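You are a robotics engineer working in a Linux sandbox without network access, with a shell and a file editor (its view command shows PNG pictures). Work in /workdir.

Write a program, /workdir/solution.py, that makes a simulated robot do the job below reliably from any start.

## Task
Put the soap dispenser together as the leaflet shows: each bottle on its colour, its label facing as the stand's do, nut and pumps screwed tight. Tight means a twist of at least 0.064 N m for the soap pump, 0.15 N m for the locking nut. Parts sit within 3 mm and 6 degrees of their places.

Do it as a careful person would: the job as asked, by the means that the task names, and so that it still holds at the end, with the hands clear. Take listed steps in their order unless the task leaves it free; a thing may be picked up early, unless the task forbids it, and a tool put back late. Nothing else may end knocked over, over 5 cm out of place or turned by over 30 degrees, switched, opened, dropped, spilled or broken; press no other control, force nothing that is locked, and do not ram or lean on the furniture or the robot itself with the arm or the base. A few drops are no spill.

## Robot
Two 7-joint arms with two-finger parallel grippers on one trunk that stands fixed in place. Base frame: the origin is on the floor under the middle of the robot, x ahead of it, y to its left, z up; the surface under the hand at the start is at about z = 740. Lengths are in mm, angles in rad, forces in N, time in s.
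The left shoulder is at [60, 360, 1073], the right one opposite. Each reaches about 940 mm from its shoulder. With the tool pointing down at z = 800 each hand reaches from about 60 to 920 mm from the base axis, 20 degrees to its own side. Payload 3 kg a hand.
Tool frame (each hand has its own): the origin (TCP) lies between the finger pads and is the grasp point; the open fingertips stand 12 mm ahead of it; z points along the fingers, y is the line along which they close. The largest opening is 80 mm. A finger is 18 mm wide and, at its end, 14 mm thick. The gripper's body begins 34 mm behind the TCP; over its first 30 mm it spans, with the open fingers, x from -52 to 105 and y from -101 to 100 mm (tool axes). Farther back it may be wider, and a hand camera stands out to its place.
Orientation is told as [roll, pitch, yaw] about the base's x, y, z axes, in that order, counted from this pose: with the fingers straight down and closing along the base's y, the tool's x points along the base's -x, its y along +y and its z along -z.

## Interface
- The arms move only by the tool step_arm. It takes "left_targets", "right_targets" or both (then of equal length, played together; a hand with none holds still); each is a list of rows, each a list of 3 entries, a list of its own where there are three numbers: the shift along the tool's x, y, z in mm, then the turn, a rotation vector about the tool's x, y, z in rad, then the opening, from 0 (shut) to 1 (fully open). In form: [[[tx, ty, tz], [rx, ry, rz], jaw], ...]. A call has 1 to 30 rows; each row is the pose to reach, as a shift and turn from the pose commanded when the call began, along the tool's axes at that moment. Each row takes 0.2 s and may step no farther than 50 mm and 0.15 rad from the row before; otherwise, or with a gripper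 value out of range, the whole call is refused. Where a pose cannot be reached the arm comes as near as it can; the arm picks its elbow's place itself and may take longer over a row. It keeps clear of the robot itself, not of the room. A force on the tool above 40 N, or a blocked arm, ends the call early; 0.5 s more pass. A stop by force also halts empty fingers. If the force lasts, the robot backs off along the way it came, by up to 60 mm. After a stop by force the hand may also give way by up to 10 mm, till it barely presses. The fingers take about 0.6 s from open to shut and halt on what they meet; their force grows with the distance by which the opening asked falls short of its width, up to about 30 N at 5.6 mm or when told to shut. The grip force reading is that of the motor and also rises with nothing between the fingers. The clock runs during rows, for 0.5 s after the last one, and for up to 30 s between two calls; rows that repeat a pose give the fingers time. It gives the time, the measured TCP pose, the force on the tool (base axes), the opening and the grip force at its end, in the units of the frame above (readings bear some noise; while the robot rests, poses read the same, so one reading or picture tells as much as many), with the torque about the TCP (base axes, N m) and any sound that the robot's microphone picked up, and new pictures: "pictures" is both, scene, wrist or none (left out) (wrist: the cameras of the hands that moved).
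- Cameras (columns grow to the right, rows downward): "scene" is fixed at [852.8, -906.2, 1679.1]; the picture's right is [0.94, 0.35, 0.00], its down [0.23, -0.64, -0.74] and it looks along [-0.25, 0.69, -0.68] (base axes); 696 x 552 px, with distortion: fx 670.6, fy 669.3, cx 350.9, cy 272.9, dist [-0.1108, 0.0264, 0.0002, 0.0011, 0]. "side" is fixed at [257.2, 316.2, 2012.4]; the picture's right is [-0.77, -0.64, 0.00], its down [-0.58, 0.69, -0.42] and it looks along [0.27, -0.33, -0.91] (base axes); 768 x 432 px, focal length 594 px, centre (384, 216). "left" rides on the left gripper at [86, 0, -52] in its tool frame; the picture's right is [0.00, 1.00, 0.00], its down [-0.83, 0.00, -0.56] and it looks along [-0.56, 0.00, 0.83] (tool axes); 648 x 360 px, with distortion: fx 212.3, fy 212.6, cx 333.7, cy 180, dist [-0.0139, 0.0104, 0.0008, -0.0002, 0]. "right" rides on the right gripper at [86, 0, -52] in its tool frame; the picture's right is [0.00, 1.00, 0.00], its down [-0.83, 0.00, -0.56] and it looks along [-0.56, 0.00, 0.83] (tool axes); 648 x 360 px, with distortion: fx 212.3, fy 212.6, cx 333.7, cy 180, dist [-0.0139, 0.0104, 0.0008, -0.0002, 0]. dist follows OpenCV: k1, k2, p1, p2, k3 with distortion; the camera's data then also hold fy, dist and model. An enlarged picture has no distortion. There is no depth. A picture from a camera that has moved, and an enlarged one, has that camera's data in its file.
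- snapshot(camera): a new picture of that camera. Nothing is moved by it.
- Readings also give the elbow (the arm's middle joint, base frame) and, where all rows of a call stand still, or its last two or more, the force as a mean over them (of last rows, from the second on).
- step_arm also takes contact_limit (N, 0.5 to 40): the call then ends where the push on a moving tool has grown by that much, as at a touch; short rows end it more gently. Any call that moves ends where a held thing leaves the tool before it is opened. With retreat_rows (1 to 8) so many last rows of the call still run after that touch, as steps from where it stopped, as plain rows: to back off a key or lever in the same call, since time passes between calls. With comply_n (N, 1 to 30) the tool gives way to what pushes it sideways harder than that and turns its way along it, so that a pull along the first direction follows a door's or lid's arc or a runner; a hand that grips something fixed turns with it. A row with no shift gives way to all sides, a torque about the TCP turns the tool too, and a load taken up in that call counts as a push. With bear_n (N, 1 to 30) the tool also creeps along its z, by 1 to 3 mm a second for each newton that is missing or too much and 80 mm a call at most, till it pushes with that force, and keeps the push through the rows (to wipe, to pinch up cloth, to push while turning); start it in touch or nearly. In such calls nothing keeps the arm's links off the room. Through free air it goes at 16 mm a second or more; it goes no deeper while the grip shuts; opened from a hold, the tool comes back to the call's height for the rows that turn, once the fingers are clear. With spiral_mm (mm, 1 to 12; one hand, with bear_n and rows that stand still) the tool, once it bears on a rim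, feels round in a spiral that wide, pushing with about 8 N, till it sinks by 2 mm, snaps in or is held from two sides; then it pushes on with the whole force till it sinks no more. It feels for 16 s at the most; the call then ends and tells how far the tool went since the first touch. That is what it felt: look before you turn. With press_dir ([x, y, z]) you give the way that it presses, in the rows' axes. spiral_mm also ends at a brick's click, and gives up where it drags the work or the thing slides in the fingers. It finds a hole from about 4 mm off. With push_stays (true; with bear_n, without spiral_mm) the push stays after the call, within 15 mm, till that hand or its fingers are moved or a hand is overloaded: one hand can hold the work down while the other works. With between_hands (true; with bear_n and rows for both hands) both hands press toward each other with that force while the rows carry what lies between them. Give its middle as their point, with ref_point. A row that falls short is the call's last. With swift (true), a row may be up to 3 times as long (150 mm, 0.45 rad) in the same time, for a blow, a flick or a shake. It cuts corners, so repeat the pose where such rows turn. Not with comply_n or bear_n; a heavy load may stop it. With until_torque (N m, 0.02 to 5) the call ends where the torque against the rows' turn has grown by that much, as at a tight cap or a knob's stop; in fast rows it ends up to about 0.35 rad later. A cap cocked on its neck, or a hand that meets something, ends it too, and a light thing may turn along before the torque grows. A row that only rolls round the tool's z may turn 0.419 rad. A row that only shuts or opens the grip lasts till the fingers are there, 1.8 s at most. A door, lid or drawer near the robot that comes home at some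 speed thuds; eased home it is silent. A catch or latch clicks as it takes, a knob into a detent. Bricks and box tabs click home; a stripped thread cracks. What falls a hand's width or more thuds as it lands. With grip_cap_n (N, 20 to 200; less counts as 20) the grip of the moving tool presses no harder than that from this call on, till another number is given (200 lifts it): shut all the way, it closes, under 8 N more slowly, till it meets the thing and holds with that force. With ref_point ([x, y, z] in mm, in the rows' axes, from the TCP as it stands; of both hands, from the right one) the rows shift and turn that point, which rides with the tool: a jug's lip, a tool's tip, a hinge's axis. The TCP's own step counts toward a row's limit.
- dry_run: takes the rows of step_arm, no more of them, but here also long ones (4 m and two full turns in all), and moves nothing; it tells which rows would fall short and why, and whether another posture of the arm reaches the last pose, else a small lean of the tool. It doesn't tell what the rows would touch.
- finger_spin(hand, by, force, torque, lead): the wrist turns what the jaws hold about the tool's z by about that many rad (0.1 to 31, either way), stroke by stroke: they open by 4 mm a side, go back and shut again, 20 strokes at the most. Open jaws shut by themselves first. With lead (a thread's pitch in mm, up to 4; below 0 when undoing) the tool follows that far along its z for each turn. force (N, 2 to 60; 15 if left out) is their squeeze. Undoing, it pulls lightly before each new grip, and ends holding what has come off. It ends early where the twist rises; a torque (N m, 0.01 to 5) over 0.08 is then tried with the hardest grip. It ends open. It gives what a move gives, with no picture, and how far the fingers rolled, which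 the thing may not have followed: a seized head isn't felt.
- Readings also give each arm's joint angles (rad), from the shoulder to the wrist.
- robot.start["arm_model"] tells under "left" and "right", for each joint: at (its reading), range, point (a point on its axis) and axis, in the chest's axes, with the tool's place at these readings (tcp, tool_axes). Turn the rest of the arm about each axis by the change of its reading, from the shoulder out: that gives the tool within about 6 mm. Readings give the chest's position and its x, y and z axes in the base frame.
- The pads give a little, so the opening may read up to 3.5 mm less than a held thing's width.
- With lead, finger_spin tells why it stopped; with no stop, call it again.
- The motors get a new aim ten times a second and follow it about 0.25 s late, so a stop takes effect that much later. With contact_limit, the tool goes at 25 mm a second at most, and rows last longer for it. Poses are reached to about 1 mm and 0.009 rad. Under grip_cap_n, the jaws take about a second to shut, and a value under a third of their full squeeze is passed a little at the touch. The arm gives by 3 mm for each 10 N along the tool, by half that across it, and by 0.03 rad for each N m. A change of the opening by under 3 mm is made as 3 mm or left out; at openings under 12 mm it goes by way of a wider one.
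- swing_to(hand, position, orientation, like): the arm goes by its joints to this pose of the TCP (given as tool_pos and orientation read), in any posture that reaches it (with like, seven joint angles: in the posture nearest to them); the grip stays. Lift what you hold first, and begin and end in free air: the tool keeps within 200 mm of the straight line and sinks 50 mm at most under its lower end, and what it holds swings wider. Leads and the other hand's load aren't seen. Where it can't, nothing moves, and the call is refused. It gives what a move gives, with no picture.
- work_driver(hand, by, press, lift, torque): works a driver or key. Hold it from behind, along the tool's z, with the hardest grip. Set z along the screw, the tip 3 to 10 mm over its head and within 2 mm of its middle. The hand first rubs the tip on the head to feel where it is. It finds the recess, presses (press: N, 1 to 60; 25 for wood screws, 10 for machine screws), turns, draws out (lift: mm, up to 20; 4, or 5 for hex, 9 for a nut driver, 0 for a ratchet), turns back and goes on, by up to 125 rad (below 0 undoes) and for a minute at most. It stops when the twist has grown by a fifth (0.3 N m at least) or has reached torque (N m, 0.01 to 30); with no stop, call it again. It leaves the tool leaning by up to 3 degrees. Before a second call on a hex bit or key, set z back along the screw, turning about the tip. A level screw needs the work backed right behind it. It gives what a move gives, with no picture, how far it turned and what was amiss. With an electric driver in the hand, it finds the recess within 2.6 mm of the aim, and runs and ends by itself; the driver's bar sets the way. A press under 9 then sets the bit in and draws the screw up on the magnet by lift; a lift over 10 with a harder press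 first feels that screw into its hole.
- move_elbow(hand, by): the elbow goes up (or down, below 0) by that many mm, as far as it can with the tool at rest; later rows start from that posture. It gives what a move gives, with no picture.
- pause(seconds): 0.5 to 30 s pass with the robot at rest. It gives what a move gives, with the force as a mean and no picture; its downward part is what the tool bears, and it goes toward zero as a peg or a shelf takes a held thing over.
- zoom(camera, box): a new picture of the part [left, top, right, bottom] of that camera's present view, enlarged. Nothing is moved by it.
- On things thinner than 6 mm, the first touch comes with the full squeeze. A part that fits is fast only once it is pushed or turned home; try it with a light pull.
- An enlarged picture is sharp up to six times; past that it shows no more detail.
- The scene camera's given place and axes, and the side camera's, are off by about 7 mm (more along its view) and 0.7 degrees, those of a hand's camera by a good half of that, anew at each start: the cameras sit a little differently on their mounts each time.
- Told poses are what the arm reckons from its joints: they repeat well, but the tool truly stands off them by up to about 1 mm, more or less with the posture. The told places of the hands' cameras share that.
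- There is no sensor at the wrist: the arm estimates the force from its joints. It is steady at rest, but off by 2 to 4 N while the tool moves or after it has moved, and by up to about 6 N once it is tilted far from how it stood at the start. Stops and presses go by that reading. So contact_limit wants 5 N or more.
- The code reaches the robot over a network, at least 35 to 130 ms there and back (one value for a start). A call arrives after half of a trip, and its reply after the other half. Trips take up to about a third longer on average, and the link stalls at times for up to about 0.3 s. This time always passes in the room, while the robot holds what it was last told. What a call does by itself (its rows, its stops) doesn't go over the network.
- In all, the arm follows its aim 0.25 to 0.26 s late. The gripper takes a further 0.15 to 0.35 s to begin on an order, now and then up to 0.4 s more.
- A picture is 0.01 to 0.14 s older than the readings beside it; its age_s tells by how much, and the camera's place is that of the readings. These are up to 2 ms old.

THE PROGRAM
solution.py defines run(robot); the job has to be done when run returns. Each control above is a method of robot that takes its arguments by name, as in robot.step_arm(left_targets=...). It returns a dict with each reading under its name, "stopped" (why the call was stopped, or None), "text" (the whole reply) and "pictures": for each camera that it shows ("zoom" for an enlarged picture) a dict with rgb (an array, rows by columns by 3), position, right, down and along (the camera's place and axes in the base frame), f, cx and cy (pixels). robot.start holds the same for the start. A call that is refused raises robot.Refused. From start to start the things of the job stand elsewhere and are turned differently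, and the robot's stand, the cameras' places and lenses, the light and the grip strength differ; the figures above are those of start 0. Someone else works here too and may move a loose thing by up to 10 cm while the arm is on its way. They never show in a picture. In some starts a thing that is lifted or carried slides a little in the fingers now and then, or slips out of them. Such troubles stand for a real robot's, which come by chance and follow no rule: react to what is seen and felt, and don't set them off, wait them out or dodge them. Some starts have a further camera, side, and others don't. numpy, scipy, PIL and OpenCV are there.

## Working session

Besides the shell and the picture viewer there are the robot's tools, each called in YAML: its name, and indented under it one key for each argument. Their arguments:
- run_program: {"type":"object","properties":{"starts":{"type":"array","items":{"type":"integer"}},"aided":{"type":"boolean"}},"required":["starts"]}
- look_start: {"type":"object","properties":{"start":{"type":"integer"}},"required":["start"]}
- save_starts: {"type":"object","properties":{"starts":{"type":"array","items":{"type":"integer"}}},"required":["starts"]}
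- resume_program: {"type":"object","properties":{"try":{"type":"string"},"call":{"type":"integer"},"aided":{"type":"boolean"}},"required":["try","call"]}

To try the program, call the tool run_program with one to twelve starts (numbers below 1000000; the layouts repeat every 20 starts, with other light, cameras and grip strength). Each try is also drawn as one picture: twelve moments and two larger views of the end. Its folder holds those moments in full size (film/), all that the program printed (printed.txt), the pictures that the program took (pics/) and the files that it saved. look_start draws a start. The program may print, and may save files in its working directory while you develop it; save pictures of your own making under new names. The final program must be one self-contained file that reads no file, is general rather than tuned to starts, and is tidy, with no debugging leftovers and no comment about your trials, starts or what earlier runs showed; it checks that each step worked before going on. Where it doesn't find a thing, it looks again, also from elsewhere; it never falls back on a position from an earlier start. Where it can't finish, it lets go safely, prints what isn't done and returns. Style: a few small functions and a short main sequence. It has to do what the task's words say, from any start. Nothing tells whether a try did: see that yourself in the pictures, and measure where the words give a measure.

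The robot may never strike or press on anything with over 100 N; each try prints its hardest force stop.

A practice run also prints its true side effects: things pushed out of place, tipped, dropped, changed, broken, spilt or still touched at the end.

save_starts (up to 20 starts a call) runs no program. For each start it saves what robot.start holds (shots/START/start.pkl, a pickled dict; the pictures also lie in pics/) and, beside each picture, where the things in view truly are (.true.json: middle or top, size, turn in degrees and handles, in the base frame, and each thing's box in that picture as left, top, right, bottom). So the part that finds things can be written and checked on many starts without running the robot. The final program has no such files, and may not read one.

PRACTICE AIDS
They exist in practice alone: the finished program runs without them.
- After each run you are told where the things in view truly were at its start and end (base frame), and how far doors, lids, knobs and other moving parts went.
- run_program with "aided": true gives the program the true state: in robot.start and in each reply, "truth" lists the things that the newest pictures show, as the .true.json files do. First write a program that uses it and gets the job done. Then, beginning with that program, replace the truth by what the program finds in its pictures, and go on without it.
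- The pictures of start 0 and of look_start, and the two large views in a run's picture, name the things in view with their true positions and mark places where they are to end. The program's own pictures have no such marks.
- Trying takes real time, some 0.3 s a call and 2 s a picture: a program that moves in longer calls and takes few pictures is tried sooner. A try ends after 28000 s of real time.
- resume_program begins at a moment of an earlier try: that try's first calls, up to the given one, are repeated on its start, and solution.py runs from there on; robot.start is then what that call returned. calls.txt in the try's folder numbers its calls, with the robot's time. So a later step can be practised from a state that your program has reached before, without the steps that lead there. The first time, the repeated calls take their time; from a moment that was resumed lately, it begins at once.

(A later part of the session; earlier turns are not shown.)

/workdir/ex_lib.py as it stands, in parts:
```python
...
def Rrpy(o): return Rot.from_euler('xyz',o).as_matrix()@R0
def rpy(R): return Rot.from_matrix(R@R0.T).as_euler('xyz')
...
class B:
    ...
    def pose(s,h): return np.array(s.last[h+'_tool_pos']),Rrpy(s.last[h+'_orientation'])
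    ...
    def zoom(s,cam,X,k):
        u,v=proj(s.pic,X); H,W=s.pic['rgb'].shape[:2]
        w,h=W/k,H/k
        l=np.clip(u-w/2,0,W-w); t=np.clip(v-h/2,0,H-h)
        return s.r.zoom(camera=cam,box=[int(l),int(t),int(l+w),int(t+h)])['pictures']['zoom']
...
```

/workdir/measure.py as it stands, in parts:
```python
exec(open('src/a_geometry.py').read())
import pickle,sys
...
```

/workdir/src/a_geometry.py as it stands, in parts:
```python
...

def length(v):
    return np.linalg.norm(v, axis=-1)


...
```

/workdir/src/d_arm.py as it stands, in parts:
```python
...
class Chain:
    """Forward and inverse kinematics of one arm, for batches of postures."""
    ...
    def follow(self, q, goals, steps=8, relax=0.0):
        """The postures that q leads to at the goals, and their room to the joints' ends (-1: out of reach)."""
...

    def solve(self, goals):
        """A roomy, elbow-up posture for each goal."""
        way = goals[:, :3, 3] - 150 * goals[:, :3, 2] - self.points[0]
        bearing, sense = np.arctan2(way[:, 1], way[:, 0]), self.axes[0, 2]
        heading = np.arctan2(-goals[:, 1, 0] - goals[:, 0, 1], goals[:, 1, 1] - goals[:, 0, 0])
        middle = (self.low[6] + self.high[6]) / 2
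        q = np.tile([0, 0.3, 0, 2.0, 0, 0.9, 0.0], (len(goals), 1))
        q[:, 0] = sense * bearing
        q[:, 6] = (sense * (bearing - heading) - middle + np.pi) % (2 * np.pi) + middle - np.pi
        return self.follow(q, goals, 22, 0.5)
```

resume_program:
  try: "011_start9"
  call: 75
  aided: true

```text
start 9: the program ran to its end; ended at 159 s after 68 calls; force stops 0; side effects: none; picture: runs/012_start9/film.png
truly, at the start (base frame, mm): yellow dispenser bottle middle [388.0, 152.0, 761.0], turned 104.0 degrees; blue dispenser bottle middle [670.0, 309.0, 811.0], turned 50.0 degrees; green dispenser bottle middle [697.0, 239.0, 811.0], turned -30.0 degrees; locking bar middle [535.0, 60.0, 758.0], turned -90.0 degrees; soap pump middle [657.0, -334.0, 753.0], turned -105.0 degrees; soap pump middle [569.0, -330.0, 753.0], turned -112.0 degrees; soap pump middle [780.0, 121.0, 756.0], turned 7.0 degrees; locking nut middle [464.0, -166.0, 752.0], turned -84.0 degrees; dispenser work board middle [625.0, 60.0, 784.0], turned -90.0 degrees; dispenser stand middle [655.0, 60.0, 813.0], turned -90.0 degrees
truly, at the end (base frame, mm): yellow dispenser bottle middle [388.0, 152.0, 761.0], turned 104.0 degrees; blue dispenser bottle middle [670.0, 309.0, 811.0], turned 50.0 degrees; green dispenser bottle middle [655.0, -2.0, 821.0], turned -90.0 degrees; locking bar middle [535.0, 60.0, 758.0], turned -90.0 degrees; soap pump middle [657.0, -334.0, 753.0], turned -105.0 degrees; soap pump middle [655.0, 2.0, 850.0], turned -180.0 degrees; soap pump middle [781.0, 120.0, 758.0], turned 12.0 degrees; locking nut middle [464.0, -166.0, 752.0], turned -84.0 degrees; dispenser work board middle [625.0, 60.0, 784.0], turned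 -90.0 degrees; dispenser stand middle [655.0, 60.0, 813.0], turned -90.0 degrees; soap dispenser leaflet middle [895.0, 60.0, 873.0], turned -90.0 degrees; showerhead work board middle [785.0, -236.0, 540.0], turned -90.0 degrees
stopped in row 2 (right hand): the torque grew by the amount asked; the commanded pose is now the measured one 18.3
shut 89.0 0.02 30.0 (822.0, -88.0) (850.0, -176.0)
34.2
t 89.8 -0.07 30.0 (822.0, -88.0) (850.0, -175.0)
t 90.8 -0.05 30.0 (822.0, -88.0) (850.0, -174.0)
t 92.1 -0.06 30.0 (822.0, -88.0) (850.0, -173.0)
t 93.2 -0.06 30.0 (822.0, -88.0) (850.0, -172.0)
t 94.2 -0.06 30.0 (822.0, -88.0) (850.0, -171.0)
t 95.5 -0.04 30.0 (822.0, -88.0) (850.0, -169.0)
t 94.5 0.0 30.0 (821.0, -89.0) (850.0, -170.0)
t 93.2 -0.03 29.7 (821.0, -90.0) (850.0, -172.0)
t 91.7 -0.02 29.7 (821.0, -92.0) (850.0, -173.0)
t 90.2 0.03 29.7 (822.0, -92.0) (850.0, -174.0)
t 88.8 0.03 29.7 (822.0, -92.0) (850.0, -176.0)
t 87.2 0.07 29.7 (822.0, -92.0) (850.0, -177.0)
t 85.9 0.02 29.7 (822.0, -92.0) (850.0, -179.0)
t 84.3 0.0 29.7 (822.0, -92.0) (850.0, 180.0)
t 82.8 0.04 29.7 (822.0, -92.0) (850.0, 178.0)
t 82.1 0.22 29.7 (821.0, -92.0) (850.0, 178.0)
t 80.8 0.37 29.7 (821.0, -92.0) (850.0, 178.0)
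t 79.5 0.38 29.7 (821.0, -92.0) (850.0, 178.0)
t 78.1 0.4 29.7 (821.0, -92.0) (850.0, 178.0)
t 76.6 0.4 29.4 (821.0, -92.0) (850.0, 178.0)
t 68.2 0.65 30.0 (821.0, -92.0) (850.0, 178.0)
t 59.5 0.36 29.7 (822.0, -92.0) (850.0, 178.0)
t 50.6 0.37 29.7 (822.0, -92.0) (850.0, 178.0)
t 42.5 0.55 30.0 (822.0, -92.0) (850.0, 178.0)
shut 88.6 -0.05 30.0 (822.0, -92.0) (850.0, 178.0)
t 89.6 -0.06 30.0 (821.0, -91.0) (850.0, 179.0)
t 91.1 -0.04 30.0 (821.0, -90.0) (850.0, -180.0)
t 92.1 -0.02 30.0 (821.0, -89.0) (850.0, -179.0)
t 93.0 -0.04 30.0 (822.0, -88.0) (850.0, -178.0)
t 94.1 -0.15 30.0 (822.0, -88.0) (850.0, -177.0)
spin 83.1 -0.04 46.8 (821.0, -90.0) (850.0, -180.0) fingers rolled: 0.035 strokes: 2 stopped: the twist at the wrist rose to the torque asked for
159.0
```

```bash
cd /workdir; df -h . | tail -1
python3 - <<'EOF'
s=open('src/d_arm.py').read()
s=s[:s.index('    def solve(')]+'''    def solve(self, goals):
        """A roomy, elbow-up posture for each goal."""
        way = goals[:, :3, 3] - 150 * goals[:, :3, 2] - self.points[0]
        bearing, sense = np.arctan2(way[:, 1], way[:, 0]), self.axes[0, 2]
        heading = np.arctan2(-goals[:, 1, 0] - goals[:, 0, 1], goals[:, 1, 1] - goals[:, 0, 0])
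        middle = (self.low[6] + self.high[6]) / 2
        seed = np.tile([0, 0.3, 0, 2.0, 0, 0.9, 0.0], (len(goals), 1))
        seed[:, 0] = sense * bearing
        seed[:, 6] = middle + wrapped(sense * (bearing - heading) - middle)
        q, room = self.follow(seed, goals, 20, 0.5)
        for elbow in (0.9, -0.9):
            cramped = np.flatnonzero(room < 0.3)
            other, more = self.follow(seed[cramped] + [elbow, 0.3, -elbow, 0, 0, 0, 0], goals[cramped], 20, 0.5)
            better = more > room[cramped]
            q[cramped[better]], room[cramped[better]] = other[better], more[better]
        return q, room
'''
open('src/d_arm.py','w').write(s)
s=open('src/a_geometry.py').read()
s=s.replace('''def length(v):''','''def wrapped(angle):
    return (angle + np.pi) % (2 * np.pi) - np.pi


def length(v):''')
open('src/a_geometry.py','w').write(s)
EOF
cat src/a_geometry.py src/d_arm.py ex_lib.py - > solution.py <<'EOF'
def run(robot):
    b=B(robot); L=[]
    S=np.array([t['centre'] for t in robot.start['truth'] if t['name']=='dispenser work board'][0])*[1,1,0]+[30,0,0]
    ch={h:Chain(robot.start['arm_model'][h],pose(robot.start['chest position'])) for h in('left','right')}
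    def swing(h,p,R):
        T=np.eye(4);T[:3,:3]=R;T[:3,3]=p;q,m=ch[h].solve(T[None])
        try: b.last=robot.swing_to(hand=h,position=list(p),orientation=list(rpy(R)),like=q[0].tolist())
        except robot.Refused as e: print(h,p,m,str(e)[:200])
        if abs(q[0]-b.last[h+'_joint angles']).max()>.5: print('other',q.round(1),b.last[h+'_joint angles'])
    def shots(h,i,boxes):
        for box in boxes:
            r=robot.zoom(camera=h,box=box); p=dict(r['pictures']['zoom']); del p['rgb']
            L.append(dict(p,hand=h,station=i,box=box,truth=r['truth'],pos=b.last[h+'_tool_pos'],ori=b.last[h+'_orientation'],width=b.last[h+'_grip_width']))
    swing('right',[330,-560,1080],Rrpy([0,0,.5]))
    for h,s in(('left',1),('right',-1)):
        for i,(x,y,z,az,tilt) in enumerate(((-280,60,1160,0,0),(-200,260,1160,0,0),(0,120,1160,90,0),(20,480,1160,-90,0),(40,170,1160,-170,0),(-10,110,1050,-90,0),(-190,20,1020,0,20))):
            R=Rrpy([0,-np.radians(tilt),np.radians(s*az)])
            swing(h,S+[x,s*y,z]-R@[86,0,-52],R)
            shots(h,i,[[0,0,648,360],[118,0,550,240]]+([[118+216*u,120*v,334+216*u,120+120*v] for v in(0,1) for u in(0,1)] if i<5 else [])+([[172,180,496,360]] if i in(2,3,5) else []))
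        swing(h,[330,s*560,1080],Rrpy([0,0,-s*.5]))
    pickle.dump(L,open('L.pkl','wb'))
EOF
```

```text
/dev/vda        252G  1.7G   80G   3% /
```

run_program:
  starts: [0,1,2,3,4,5,6,7,8,9]
  aided: true

```text
start 0: the program ran to its end; ended at 57 s after 91 calls; force stops 0; side effects: none; picture: runs/013_start0/film.png
truly, at the start (base frame, mm): yellow dispenser bottle middle [670.0, 245.0, 811.0], turned 125.0 degrees; blue dispenser bottle middle [376.0, -123.0, 761.0], turned 19.0 degrees; green dispenser bottle middle [746.0, 110.0, 811.0], turned -130.0 degrees; locking bar middle [535.0, -40.0, 758.0], turned -90.0 degrees; soap pump middle [769.0, -301.0, 754.0], turned 60.0 degrees; soap pump middle [662.0, -229.0, 812.0], turned -143.0 degrees; soap pump middle [604.0, -302.0, 764.0], turned 58.0 degrees; locking nut middle [461.0, -271.0, 748.0], turned 126.0 degrees; dispenser stand middle [655.0, -40.0, 813.0], turned -90.0 degrees; dispenser work board middle [625.0, -40.0, 784.0], turned -90.0 degrees; soap dispenser leaflet middle [891.0, -16.0, 873.0], turned -91.0 degrees
truly, at the end (base frame, mm): yellow dispenser bottle middle [670.0, 245.0, 811.0], turned 125.0 degrees; blue dispenser bottle middle [376.0, -123.0, 761.0], turned 19.0 degrees; green dispenser bottle middle [746.0, 110.0, 811.0], turned -130.0 degrees; locking bar middle [535.0, -40.0, 758.0], turned -90.0 degrees; soap pump middle [769.0, -301.0, 754.0], turned 60.0 degrees; soap pump middle [662.0, -229.0, 812.0], turned -143.0 degrees; soap pump middle [604.0, -302.0, 764.0], turned 58.0 degrees; locking nut middle [461.0, -271.0, 748.0], turned 126.0 degrees

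start 1: the program ran to its end; ended at 64 s after 91 calls; force stops 0; side effects: none; picture: runs/013_start1/film.png
truly, at the start (base frame, mm): yellow dispenser bottle middle [754.0, 143.0, 811.0], turned 128.0 degrees; blue dispenser bottle middle [696.0, 482.0, 761.0], turned -168.0 degrees; green dispenser bottle middle [875.0, 344.0, 763.0], turned -107.0 degrees; locking bar middle [535.0, 110.0, 758.0], turned -90.0 degrees; soap pump middle [762.0, -188.0, 764.0], turned -160.0 degrees; soap pump middle [617.0, -182.0, 764.0], turned -119.0 degrees; soap pump middle [400.0, -48.0, 753.0], turned 35.0 degrees; locking nut middle [482.0, -172.0, 759.0], turned -168.0 degrees; dispenser stand middle [655.0, 110.0, 813.0], turned -90.0 degrees; dispenser work board middle [625.0, 110.0, 784.0], turned -90.0 degrees
truly, at the end (base frame, mm): yellow dispenser bottle middle [754.0, 143.0, 811.0], turned 128.0 degrees; blue dispenser bottle middle [696.0, 482.0, 761.0], turned -168.0 degrees; green dispenser bottle middle [875.0, 344.0, 763.0], turned -107.0 degrees; locking bar middle [535.0, 110.0, 758.0], turned -90.0 degrees; soap pump middle [762.0, -188.0, 764.0], turned -160.0 degrees; soap pump middle [617.0, -182.0, 764.0], turned -119.0 degrees; soap pump middle [400.0, -48.0, 753.0], turned 35.0 degrees; locking nut middle [482.0, -172.0, 759.0], turned -168.0 degrees

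start 2: the program ran to its end; ended at 66 s after 91 calls; force stops 0; side effects: none; picture: runs/013_start2/film.png
truly, at the start (base frame, mm): yellow dispenser bottle middle [647.0, 180.0, 811.0], turned 117.0 degrees; blue dispenser bottle middle [776.0, 494.0, 761.0], turned 11.0 degrees; green dispenser bottle middle [837.0, 266.0, 811.0], turned 103.0 degrees; locking bar middle [631.0, -21.0, 758.0], turned -92.0 degrees; soap pump middle [748.0, -182.0, 753.0], turned -1.0 degrees; soap pump middle [750.0, -46.0, 764.0], turned 77.0 degrees; soap pump middle [819.0, -207.0, 753.0], turned -93.0 degrees; locking nut middle [827.0, 103.0, 759.0], turned -127.0 degrees; dispenser stand middle [755.0, 110.0, 813.0], turned -90.0 degrees; dispenser work board middle [725.0, 110.0, 784.0], turned -90.0 degrees
truly, at the end (base frame, mm): yellow dispenser bottle middle [647.0, 180.0, 811.0], turned 117.0 degrees; blue dispenser bottle middle [776.0, 494.0, 761.0], turned 11.0 degrees; green dispenser bottle middle [837.0, 266.0, 811.0], turned 103.0 degrees; locking bar middle [631.0, -21.0, 758.0], turned -92.0 degrees; soap pump middle [748.0, -182.0, 753.0], turned -1.0 degrees; soap pump middle [750.0, -46.0, 764.0], turned 77.0 degrees; soap pump middle [819.0, -207.0, 753.0], turned -93.0 degrees; locking nut middle [827.0, 103.0, 759.0], turned -127.0 degrees
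right [745.  86. 998.] [-1.] it found no way there; nothing moved
other [[ 0.6  1.2  0.   0.5 -0.   1.6 -1. ]] [0.41, 0.586, 0.065, 1.131, -0.035, 1.428, -2.499]

start 3: the program ran to its end; ended at 58 s after 91 calls; force stops 0; side effects: none; picture: runs/013_start3/film.png
truly, at the start (base frame, mm): yellow dispenser bottle middle [588.0, 155.0, 811.0], turned -14.0 degrees; blue dispenser bottle middle [479.0, 165.0, 811.0], turned 177.0 degrees; green dispenser bottle middle [754.0, 146.0, 811.0], turned -66.0 degrees; locking bar middle [535.0, -90.0, 758.0], turned -90.0 degrees; soap pump middle [463.0, -233.0, 755.0], turned -179.0 degrees; soap pump middle [571.0, -381.0, 755.0], turned -9.0 degrees; soap pump middle [723.0, -1.0, 764.0], turned 132.0 degrees; locking nut middle [490.0, -338.0, 759.0], turned -5.0 degrees; dispenser work board middle [625.0, -90.0, 784.0], turned -90.0 degrees; dispenser stand middle [655.0, -90.0, 813.0], turned -90.0 degrees
truly, at the end (base frame, mm): yellow dispenser bottle middle [588.0, 155.0, 811.0], turned -14.0 degrees; blue dispenser bottle middle [479.0, 165.0, 811.0], turned 177.0 degrees; green dispenser bottle middle [754.0, 146.0, 811.0], turned -66.0 degrees; locking bar middle [535.0, -90.0, 758.0], turned -90.0 degrees; soap pump middle [463.0, -233.0, 755.0], turned -179.0 degrees; soap pump middle [571.0, -381.0, 755.0], turned -9.0 degrees; soap pump middle [723.0, -1.0, 764.0], turned 132.0 degrees; locking nut middle [490.0, -338.0, 759.0], turned -5.0 degrees

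start 4: the program ran to its end; ended at 57 s after 91 calls; force stops 0; side effects: none; picture: runs/013_start4/film.png
truly, at the start (base frame, mm): yellow dispenser bottle middle [659.0, 220.0, 811.0], turned 171.0 degrees; blue dispenser bottle middle [657.0, 152.0, 811.0], turned -110.0 degrees; green dispenser bottle middle [748.0, 226.0, 811.0], turned -83.0 degrees; locking bar middle [535.0, -40.0, 758.0], turned -90.0 degrees; soap pump middle [482.0, -263.0, 764.0], turned 99.0 degrees; soap pump middle [696.0, -211.0, 764.0], turned 89.0 degrees; soap pump middle [725.0, -323.0, 754.0], turned 39.0 degrees; locking nut middle [642.0, -323.0, 759.0], turned -112.0 degrees; dispenser work board middle [625.0, -40.0, 784.0], turned -90.0 degrees; dispenser stand middle [655.0, -40.0, 813.0], turned -90.0 degrees
truly, at the end (base frame, mm): yellow dispenser bottle middle [659.0, 220.0, 811.0], turned 171.0 degrees; blue dispenser bottle middle [657.0, 152.0, 811.0], turned -110.0 degrees; green dispenser bottle middle [748.0, 226.0, 811.0], turned -83.0 degrees; locking bar middle [535.0, -40.0, 758.0], turned -90.0 degrees; soap pump middle [482.0, -263.0, 764.0], turned 99.0 degrees; soap pump middle [696.0, -211.0, 764.0], turned 89.0 degrees; soap pump middle [725.0, -323.0, 754.0], turned 39.0 degrees; locking nut middle [642.0, -323.0, 759.0], turned -112.0 degrees

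start 5: the program ran to its end; ended at 56 s after 91 calls; force stops 0; side effects: none; picture: runs/013_start5/film.png
truly, at the start (base frame, mm): yellow dispenser bottle middle [670.0, 379.0, 761.0], turned 103.0 degrees; blue dispenser bottle middle [521.0, 288.0, 811.0], turned 83.0 degrees; green dispenser bottle middle [651.0, 294.0, 811.0], turned -17.0 degrees; locking bar middle [513.0, -20.0, 758.0], turned -70.0 degrees; soap pump middle [617.0, -266.0, 764.0], turned -112.0 degrees; soap pump middle [493.0, -247.0, 764.0], turned 157.0 degrees; soap pump middle [787.0, -284.0, 753.0], turned -47.0 degrees; locking nut middle [460.0, -187.0, 748.0], turned -168.0 degrees; dispenser work board middle [625.0, 10.0, 784.0], turned -90.0 degrees; dispenser stand middle [655.0, 10.0, 813.0], turned -90.0 degrees; soap dispenser leaflet middle [903.0, -13.0, 873.0], turned -90.0 degrees
truly, at the end (base frame, mm): yellow dispenser bottle middle [670.0, 379.0, 761.0], turned 103.0 degrees; blue dispenser bottle middle [521.0, 288.0, 811.0], turned 83.0 degrees; green dispenser bottle middle [651.0, 294.0, 811.0], turned -17.0 degrees; locking bar middle [513.0, -20.0, 758.0], turned -70.0 degrees; soap pump middle [617.0, -266.0, 764.0], turned -112.0 degrees; soap pump middle [493.0, -247.0, 764.0], turned 157.0 degrees; soap pump middle [787.0, -284.0, 753.0], turned -47.0 degrees; locking nut middle [460.0, -187.0, 748.0], turned -168.0 degrees

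start 6: the program ran to its end; ended at 60 s after 91 calls; force stops 0; side effects: none; picture: runs/013_start6/film.png
truly, at the start (base frame, mm): yellow dispenser bottle middle [486.0, 229.0, 811.0], turned -170.0 degrees; blue dispenser bottle middle [382.0, 57.0, 761.0], turned 66.0 degrees; green dispenser bottle middle [753.0, 211.0, 811.0], turned -145.0 degrees; locking bar middle [535.0, 10.0, 758.0], turned -90.0 degrees; soap pump middle [724.0, -148.0, 764.0], turned 108.0 degrees; soap pump middle [575.0, -227.0, 812.0], turned -157.0 degrees; soap pump middle [464.0, -258.0, 764.0], turned 127.0 degrees; locking nut middle [464.0, -96.0, 754.0], turned -171.0 degrees; dispenser work board middle [625.0, 10.0, 784.0], turned -90.0 degrees; dispenser stand middle [655.0, 10.0, 813.0], turned -90.0 degrees; soap dispenser leaflet middle [895.0, 10.0, 873.0], turned -90.0 degrees
truly, at the end (base frame, mm): yellow dispenser bottle middle [486.0, 229.0, 811.0], turned -170.0 degrees; blue dispenser bottle middle [382.0, 57.0, 761.0], turned 66.0 degrees; green dispenser bottle middle [753.0, 211.0, 811.0], turned -145.0 degrees; locking bar middle [535.0, 10.0, 758.0], turned -90.0 degrees; soap pump middle [724.0, -148.0, 764.0], turned 108.0 degrees; soap pump middle [575.0, -227.0, 812.0], turned -157.0 degrees; soap pump middle [464.0, -258.0, 764.0], turned 127.0 degrees; locking nut middle [464.0, -96.0, 754.0], turned -171.0 degrees

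start 7: the program ran to its end; ended at 57 s after 91 calls; force stops 0; side effects: none; picture: runs/013_start7/film.png
truly, at the start (base frame, mm): yellow dispenser bottle middle [638.0, 361.0, 811.0], turned 51.0 degrees; blue dispenser bottle middle [815.0, 396.0, 811.0], turned -38.0 degrees; green dispenser bottle middle [526.0, 337.0, 811.0], turned 47.0 degrees; locking bar middle [585.0, 110.0, 758.0], turned -90.0 degrees; soap pump middle [772.0, -81.0, 812.0], turned 166.0 degrees; soap pump middle [489.0, 3.0, 752.0], turned 157.0 degrees; soap pump middle [747.0, -171.0, 764.0], turned -103.0 degrees; locking nut middle [790.0, 13.0, 759.0], turned -172.0 degrees; dispenser stand middle [705.0, 110.0, 813.0], turned -90.0 degrees; dispenser work board middle [675.0, 110.0, 784.0], turned -90.0 degrees
truly, at the end (base frame, mm): yellow dispenser bottle middle [638.0, 361.0, 811.0], turned 51.0 degrees; blue dispenser bottle middle [815.0, 396.0, 811.0], turned -38.0 degrees; green dispenser bottle middle [526.0, 337.0, 811.0], turned 47.0 degrees; locking bar middle [585.0, 110.0, 758.0], turned -90.0 degrees; soap pump middle [772.0, -81.0, 812.0], turned 166.0 degrees; soap pump middle [489.0, 3.0, 752.0], turned 157.0 degrees; soap pump middle [747.0, -171.0, 764.0], turned -103.0 degrees; locking nut middle [790.0, 13.0, 759.0], turned -172.0 degrees

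start 8: the program ran to its end; ended at 55 s after 91 calls; force stops 0; side effects: none; picture: runs/013_start8/film.png
truly, at the start (base frame, mm): yellow dispenser bottle middle [561.0, 248.0, 811.0], turned -1.0 degrees; blue dispenser bottle middle [671.0, 241.0, 811.0], turned 94.0 degrees; green dispenser bottle middle [521.0, 180.0, 811.0], turned 112.0 degrees; locking bar middle [506.0, -82.0, 758.0], turned 116.0 degrees; soap pump middle [812.0, -142.0, 754.0], turned 57.0 degrees; soap pump middle [581.0, -328.0, 764.0], turned 110.0 degrees; soap pump middle [629.0, -238.0, 812.0], turned 11.0 degrees; locking nut middle [788.0, -283.0, 748.0], turned 49.0 degrees; dispenser work board middle [625.0, -40.0, 784.0], turned -90.0 degrees; dispenser stand middle [655.0, -40.0, 813.0], turned -90.0 degrees; soap dispenser leaflet middle [899.0, 71.0, 873.0], turned -91.0 degrees
truly, at the end (base frame, mm): yellow dispenser bottle middle [561.0, 248.0, 811.0], turned -1.0 degrees; blue dispenser bottle middle [671.0, 241.0, 811.0], turned 94.0 degrees; green dispenser bottle middle [521.0, 180.0, 811.0], turned 112.0 degrees; locking bar middle [506.0, -82.0, 758.0], turned 116.0 degrees; soap pump middle [812.0, -142.0, 754.0], turned 57.0 degrees; soap pump middle [581.0, -328.0, 764.0], turned 110.0 degrees; soap pump middle [629.0, -238.0, 812.0], turned 11.0 degrees; locking nut middle [788.0, -283.0, 748.0], turned 49.0 degrees

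start 9: the program ran to its end; ended at 60 s after 91 calls; force stops 0; side effects: none; picture: runs/013_start9/film.png
truly, at the start (base frame, mm): yellow dispenser bottle middle [388.0, 152.0, 761.0], turned 104.0 degrees; blue dispenser bottle middle [670.0, 309.0, 811.0], turned 50.0 degrees; green dispenser bottle middle [697.0, 239.0, 811.0], turned -30.0 degrees; locking bar middle [535.0, 60.0, 758.0], turned -90.0 degrees; soap pump middle [657.0, -334.0, 753.0], turned -105.0 degrees; soap pump middle [569.0, -330.0, 753.0], turned -112.0 degrees; soap pump middle [780.0, 121.0, 756.0], turned 7.0 degrees; locking nut middle [464.0, -166.0, 752.0], turned -84.0 degrees; dispenser work board middle [625.0, 60.0, 784.0], turned -90.0 degrees; dispenser stand middle [655.0, 60.0, 813.0], turned -90.0 degrees
truly, at the end (base frame, mm): yellow dispenser bottle middle [388.0, 152.0, 761.0], turned 104.0 degrees; blue dispenser bottle middle [670.0, 309.0, 811.0], turned 50.0 degrees; green dispenser bottle middle [697.0, 239.0, 811.0], turned -30.0 degrees; locking bar middle [535.0, 60.0, 758.0], turned -90.0 degrees; soap pump middle [657.0, -334.0, 753.0], turned -105.0 degrees; soap pump middle [569.0, -330.0, 753.0], turned -112.0 degrees; soap pump middle [780.0, 121.0, 756.0], turned 7.0 degrees; locking nut middle [464.0, -166.0, 752.0], turned -84.0 degrees
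```

run_program:
  starts: [10,11,12,13,14,15,16,17,18,19]
  aided: true

```text
start 10: the program ran to its end; ended at 66 s after 91 calls; force stops 0; side effects: none; picture: runs/014_start10/film.png
truly, at the start (base frame, mm): yellow dispenser bottle middle [506.0, 333.0, 811.0], turned -121.0 degrees; blue dispenser bottle middle [661.0, 337.0, 811.0], turned -161.0 degrees; green dispenser bottle middle [737.0, 321.0, 811.0], turned -154.0 degrees; locking bar middle [513.0, 106.0, 758.0], turned 75.0 degrees; soap pump middle [764.0, -231.0, 756.0], turned 94.0 degrees; soap pump middle [612.0, -215.0, 764.0], turned -110.0 degrees; soap pump middle [695.0, -197.0, 764.0], turned 77.0 degrees; locking nut middle [464.0, -140.0, 754.0], turned 136.0 degrees; dispenser work board middle [625.0, 60.0, 784.0], turned -90.0 degrees; dispenser stand middle [655.0, 60.0, 813.0], turned -90.0 degrees; soap dispenser leaflet middle [895.0, 60.0, 873.0], turned -90.0 degrees
truly, at the end (base frame, mm): yellow dispenser bottle middle [506.0, 333.0, 811.0], turned -121.0 degrees; blue dispenser bottle middle [661.0, 337.0, 811.0], turned -161.0 degrees; green dispenser bottle middle [737.0, 321.0, 811.0], turned -154.0 degrees; locking bar middle [513.0, 106.0, 758.0], turned 75.0 degrees; soap pump middle [764.0, -231.0, 756.0], turned 94.0 degrees; soap pump middle [612.0, -215.0, 764.0], turned -110.0 degrees; soap pump middle [695.0, -197.0, 764.0], turned 77.0 degrees; locking nut middle [464.0, -140.0, 754.0], turned 136.0 degrees

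start 11: the program ran to its end; ended at 62 s after 91 calls; force stops 0; side effects: none; picture: runs/014_start11/film.png
truly, at the start (base frame, mm): yellow dispenser bottle middle [592.0, 375.0, 811.0], turned -6.0 degrees; blue dispenser bottle middle [750.0, 497.0, 761.0], turned 139.0 degrees; green dispenser bottle middle [751.0, 237.0, 811.0], turned -96.0 degrees; locking bar middle [505.0, 136.0, 758.0], turned -113.0 degrees; soap pump middle [484.0, -29.0, 764.0], turned 44.0 degrees; soap pump middle [753.0, 59.0, 764.0], turned 163.0 degrees; soap pump middle [757.0, -80.0, 774.0], turned -4.0 degrees; locking nut middle [665.0, -149.0, 759.0], turned -154.0 degrees; dispenser work board middle [625.0, 110.0, 784.0], turned -90.0 degrees; dispenser stand middle [655.0, 110.0, 813.0], turned -90.0 degrees; soap dispenser leaflet middle [904.0, 45.0, 873.0], turned -90.0 degrees
truly, at the end (base frame, mm): yellow dispenser bottle middle [592.0, 375.0, 811.0], turned -6.0 degrees; blue dispenser bottle middle [750.0, 497.0, 761.0], turned 139.0 degrees; green dispenser bottle middle [751.0, 237.0, 811.0], turned -96.0 degrees; locking bar middle [505.0, 136.0, 758.0], turned -113.0 degrees; soap pump middle [484.0, -29.0, 764.0], turned 44.0 degrees; soap pump middle [753.0, 59.0, 764.0], turned 163.0 degrees; soap pump middle [757.0, -80.0, 774.0], turned -4.0 degrees; locking nut middle [665.0, -149.0, 759.0], turned -154.0 degrees

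start 12: the program ran to its end; ended at 61 s after 91 calls; force stops 0; side effects: none; picture: runs/014_start12/film.png
truly, at the start (base frame, mm): yellow dispenser bottle middle [534.0, 193.0, 811.0], turned -152.0 degrees; blue dispenser bottle middle [810.0, 17.0, 811.0], turned 99.0 degrees; green dispenser bottle middle [680.0, 235.0, 811.0], turned -169.0 degrees; locking bar middle [585.0, -40.0, 758.0], turned -90.0 degrees; soap pump middle [534.0, -292.0, 764.0], turned 173.0 degrees; soap pump middle [710.0, -228.0, 766.0], turned 104.0 degrees; soap pump middle [637.0, -317.0, 764.0], turned -118.0 degrees; locking nut middle [703.0, -303.0, 759.0], turned -149.0 degrees; dispenser stand middle [705.0, -40.0, 813.0], turned -90.0 degrees; dispenser work board middle [675.0, -40.0, 784.0], turned -90.0 degrees
truly, at the end (base frame, mm): yellow dispenser bottle middle [534.0, 193.0, 811.0], turned -152.0 degrees; blue dispenser bottle middle [810.0, 17.0, 811.0], turned 99.0 degrees; green dispenser bottle middle [680.0, 235.0, 811.0], turned -169.0 degrees; locking bar middle [585.0, -40.0, 758.0], turned -90.0 degrees; soap pump middle [534.0, -292.0, 764.0], turned 173.0 degrees; soap pump middle [710.0, -228.0, 766.0], turned 104.0 degrees; soap pump middle [637.0, -317.0, 764.0], turned -118.0 degrees; locking nut middle [703.0, -303.0, 759.0], turned -149.0 degrees

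start 13: the program ran to its end; ended at 62 s after 91 calls; force stops 0; side effects: none; picture: runs/014_start13/film.png
truly, at the start (base frame, mm): yellow dispenser bottle middle [555.0, 425.0, 761.0], turned 65.0 degrees; blue dispenser bottle middle [521.0, 274.0, 811.0], turned 163.0 degrees; green dispenser bottle middle [753.0, 300.0, 811.0], turned 16.0 degrees; locking bar middle [535.0, 60.0, 758.0], turned -90.0 degrees; soap pump middle [874.0, -282.0, 753.0], turned -60.0 degrees; soap pump middle [459.0, 56.0, 752.0], turned -168.0 degrees; soap pump middle [515.0, -271.0, 753.0], turned 68.0 degrees; locking nut middle [459.0, -54.0, 748.0], turned -95.0 degrees; dispenser stand middle [655.0, 60.0, 813.0], turned -90.0 degrees; dispenser work board middle [625.0, 60.0, 784.0], turned -90.0 degrees; soap dispenser leaflet middle [895.0, 60.0, 873.0], turned -90.0 degrees
truly, at the end (base frame, mm): yellow dispenser bottle middle [555.0, 425.0, 761.0], turned 65.0 degrees; blue dispenser bottle middle [521.0, 274.0, 811.0], turned 163.0 degrees; green dispenser bottle middle [753.0, 300.0, 811.0], turned 16.0 degrees; locking bar middle [535.0, 60.0, 758.0], turned -90.0 degrees; soap pump middle [874.0, -282.0, 753.0], turned -60.0 degrees; soap pump middle [459.0, 56.0, 752.0], turned -168.0 degrees; soap pump middle [515.0, -271.0, 753.0], turned 68.0 degrees; locking nut middle [459.0, -54.0, 748.0], turned -95.0 degrees

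start 14: the program ran to its end; ended at 58 s after 91 calls; force stops 0; side effects: none; picture: runs/014_start14/film.png
truly, at the start (base frame, mm): yellow dispenser bottle middle [591.0, 304.0, 811.0], turned 89.0 degrees; blue dispenser bottle middle [555.0, 232.0, 811.0], turned -115.0 degrees; green dispenser bottle middle [765.0, 340.0, 811.0], turned 131.0 degrees; locking bar middle [561.0, 23.0, 758.0], turned 93.0 degrees; soap pump middle [754.0, -245.0, 754.0], turned 92.0 degrees; soap pump middle [642.0, -198.0, 764.0], turned 63.0 degrees; soap pump middle [735.0, -47.0, 762.0], turned 73.0 degrees; locking nut middle [481.0, -31.0, 759.0], turned 175.0 degrees; dispenser stand middle [655.0, 60.0, 813.0], turned -90.0 degrees; dispenser work board middle [625.0, 60.0, 784.0], turned -90.0 degrees; soap dispenser leaflet middle [899.0, 39.0, 873.0], turned -91.0 degrees
truly, at the end (base frame, mm): yellow dispenser bottle middle [591.0, 304.0, 811.0], turned 89.0 degrees; blue dispenser bottle middle [555.0, 232.0, 811.0], turned -115.0 degrees; green dispenser bottle middle [765.0, 340.0, 811.0], turned 131.0 degrees; locking bar middle [561.0, 23.0, 758.0], turned 93.0 degrees; soap pump middle [754.0, -245.0, 754.0], turned 92.0 degrees; soap pump middle [642.0, -198.0, 764.0], turned 63.0 degrees; soap pump middle [735.0, -47.0, 762.0], turned 73.0 degrees; locking nut middle [481.0, -31.0, 759.0], turned 175.0 degrees

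start 15: the program ran to its end; ended at 61 s after 91 calls; force stops 0; side effects: none; picture: runs/014_start15/film.png
truly, at the start (base frame, mm): yellow dispenser bottle middle [721.0, 252.0, 811.0], turned -37.0 degrees; blue dispenser bottle middle [750.0, 147.0, 811.0], turned -108.0 degrees; green dispenser bottle middle [658.0, 387.0, 761.0], turned 82.0 degrees; locking bar middle [550.0, 31.0, 758.0], turned 101.0 degrees; soap pump middle [664.0, -332.0, 753.0], turned 76.0 degrees; soap pump middle [782.0, -273.0, 754.0], turned -17.0 degrees; soap pump middle [585.0, -258.0, 764.0], turned 86.0 degrees; locking nut middle [462.0, -269.0, 753.0], turned -79.0 degrees; dispenser work board middle [625.0, 10.0, 784.0], turned -90.0 degrees; dispenser stand middle [655.0, 10.0, 813.0], turned -90.0 degrees; soap dispenser leaflet middle [894.0, 87.0, 873.0], turned -88.0 degrees
truly, at the end (base frame, mm): yellow dispenser bottle middle [721.0, 252.0, 811.0], turned -37.0 degrees; blue dispenser bottle middle [750.0, 147.0, 811.0], turned -108.0 degrees; green dispenser bottle middle [658.0, 387.0, 761.0], turned 82.0 degrees; locking bar middle [550.0, 31.0, 758.0], turned 101.0 degrees; soap pump middle [664.0, -332.0, 753.0], turned 76.0 degrees; soap pump middle [782.0, -273.0, 754.0], turned -17.0 degrees; soap pump middle [585.0, -258.0, 764.0], turned 86.0 degrees; locking nut middle [462.0, -269.0, 753.0], turned -79.0 degrees

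start 16: the program ran to its end; ended at 59 s after 91 calls; force stops 0; side effects: none; picture: runs/014_start16/film.png
truly, at the start (base frame, mm): yellow dispenser bottle middle [488.0, 239.0, 761.0], turned -117.0 degrees; blue dispenser bottle middle [723.0, 257.0, 811.0], turned 68.0 degrees; green dispenser bottle middle [839.0, 282.0, 811.0], turned -171.0 degrees; locking bar middle [635.0, 10.0, 758.0], turned -90.0 degrees; soap pump middle [627.0, -268.0, 754.0], turned 13.0 degrees; soap pump middle [563.0, -127.0, 754.0], turned -103.0 degrees; soap pump middle [700.0, -323.0, 753.0], turned -115.0 degrees; locking nut middle [831.0, -110.0, 759.0], turned 17.0 degrees; dispenser stand middle [755.0, 10.0, 813.0], turned -90.0 degrees; dispenser work board middle [725.0, 10.0, 784.0], turned -90.0 degrees
truly, at the end (base frame, mm): yellow dispenser bottle middle [488.0, 239.0, 761.0], turned -117.0 degrees; blue dispenser bottle middle [723.0, 257.0, 811.0], turned 68.0 degrees; green dispenser bottle middle [839.0, 282.0, 811.0], turned -171.0 degrees; locking bar middle [635.0, 10.0, 758.0], turned -90.0 degrees; soap pump middle [627.0, -268.0, 754.0], turned 13.0 degrees; soap pump middle [563.0, -127.0, 754.0], turned -103.0 degrees; soap pump middle [700.0, -323.0, 753.0], turned -115.0 degrees; locking nut middle [831.0, -110.0, 759.0], turned 17.0 degrees

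start 17: the program ran to its end; ended at 61 s after 91 calls; force stops 0; side effects: none; picture: runs/014_start17/film.png
truly, at the start (base frame, mm): yellow dispenser bottle middle [600.0, 237.0, 811.0], turned -75.0 degrees; blue dispenser bottle middle [514.0, 257.0, 811.0], turned -105.0 degrees; green dispenser bottle middle [732.0, -32.0, 811.0], turned 80.0 degrees; locking bar middle [566.0, 17.0, 758.0], turned 92.0 degrees; soap pump middle [524.0, -187.0, 762.0], turned -86.0 degrees; soap pump middle [748.0, -128.0, 767.0], turned 67.0 degrees; soap pump middle [692.0, -270.0, 764.0], turned -105.0 degrees; locking nut middle [479.0, -34.0, 759.0], turned -62.0 degrees; dispenser stand middle [655.0, 10.0, 813.0], turned -90.0 degrees; dispenser work board middle [625.0, 10.0, 784.0], turned -90.0 degrees; soap dispenser leaflet middle [901.0, 0.0, 873.0], turned -91.0 degrees
truly, at the end (base frame, mm): yellow dispenser bottle middle [600.0, 237.0, 811.0], turned -75.0 degrees; blue dispenser bottle middle [514.0, 257.0, 811.0], turned -105.0 degrees; green dispenser bottle middle [732.0, -32.0, 811.0], turned 80.0 degrees; locking bar middle [566.0, 17.0, 758.0], turned 92.0 degrees; soap pump middle [524.0, -187.0, 762.0], turned -86.0 degrees; soap pump middle [748.0, -128.0, 767.0], turned 67.0 degrees; soap pump middle [692.0, -270.0, 764.0], turned -105.0 degrees; locking nut middle [479.0, -34.0, 759.0], turned -62.0 degrees

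start 18: the program ran to its end; ended at 65 s after 91 calls; force stops 0; side effects: none; picture: runs/014_start18/film.png
truly, at the start (base frame, mm): yellow dispenser bottle middle [609.0, 262.0, 811.0], turned 70.0 degrees; blue dispenser bottle middle [485.0, 235.0, 811.0], turned -143.0 degrees; green dispenser bottle middle [745.0, 201.0, 811.0], turned -121.0 degrees; locking bar middle [535.0, 60.0, 758.0], turned -90.0 degrees; soap pump middle [714.0, -190.0, 764.0], turned 73.0 degrees; soap pump middle [657.0, -183.0, 811.0], turned 38.0 degrees; soap pump middle [749.0, -140.0, 764.0], turned -137.0 degrees; locking nut middle [456.0, -48.0, 748.0], turned -109.0 degrees; dispenser stand middle [655.0, 60.0, 813.0], turned -90.0 degrees; dispenser work board middle [625.0, 60.0, 784.0], turned -90.0 degrees; soap dispenser leaflet middle [901.0, 74.0, 873.0], turned -90.0 degrees
truly, at the end (base frame, mm): yellow dispenser bottle middle [609.0, 262.0, 811.0], turned 70.0 degrees; blue dispenser bottle middle [485.0, 235.0, 811.0], turned -143.0 degrees; green dispenser bottle middle [745.0, 201.0, 811.0], turned -121.0 degrees; locking bar middle [535.0, 60.0, 758.0], turned -90.0 degrees; soap pump middle [714.0, -190.0, 764.0], turned 73.0 degrees; soap pump middle [657.0, -183.0, 811.0], turned 38.0 degrees; soap pump middle [749.0, -140.0, 764.0], turned -137.0 degrees; locking nut middle [456.0, -48.0, 748.0], turned -109.0 degrees

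start 19: the program ran to its end; ended at 60 s after 91 calls; force stops 0; side effects: none; picture: runs/014_start19/film.png
truly, at the start (base frame, mm): yellow dispenser bottle middle [418.0, 240.0, 761.0], turned 79.0 degrees; blue dispenser bottle middle [553.0, 297.0, 811.0], turned -177.0 degrees; green dispenser bottle middle [671.0, 323.0, 811.0], turned 161.0 degrees; locking bar middle [585.0, 60.0, 758.0], turned -90.0 degrees; soap pump middle [505.0, -220.0, 755.0], turned -148.0 degrees; soap pump middle [689.0, -190.0, 765.0], turned 88.0 degrees; soap pump middle [768.0, 48.0, 764.0], turned 165.0 degrees; locking nut middle [648.0, -243.0, 752.0], turned -11.0 degrees; dispenser work board middle [675.0, 60.0, 784.0], turned -90.0 degrees; dispenser stand middle [705.0, 60.0, 813.0], turned -90.0 degrees
truly, at the end (base frame, mm): yellow dispenser bottle middle [418.0, 240.0, 761.0], turned 79.0 degrees; blue dispenser bottle middle [553.0, 297.0, 811.0], turned -177.0 degrees; green dispenser bottle middle [671.0, 323.0, 811.0], turned 161.0 degrees; locking bar middle [585.0, 60.0, 758.0], turned -90.0 degrees; soap pump middle [505.0, -220.0, 755.0], turned -148.0 degrees; soap pump middle [689.0, -190.0, 765.0], turned 88.0 degrees; soap pump middle [768.0, 48.0, 764.0], turned 165.0 degrees; locking nut middle [648.0, -243.0, 752.0], turned -11.0 degrees
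```

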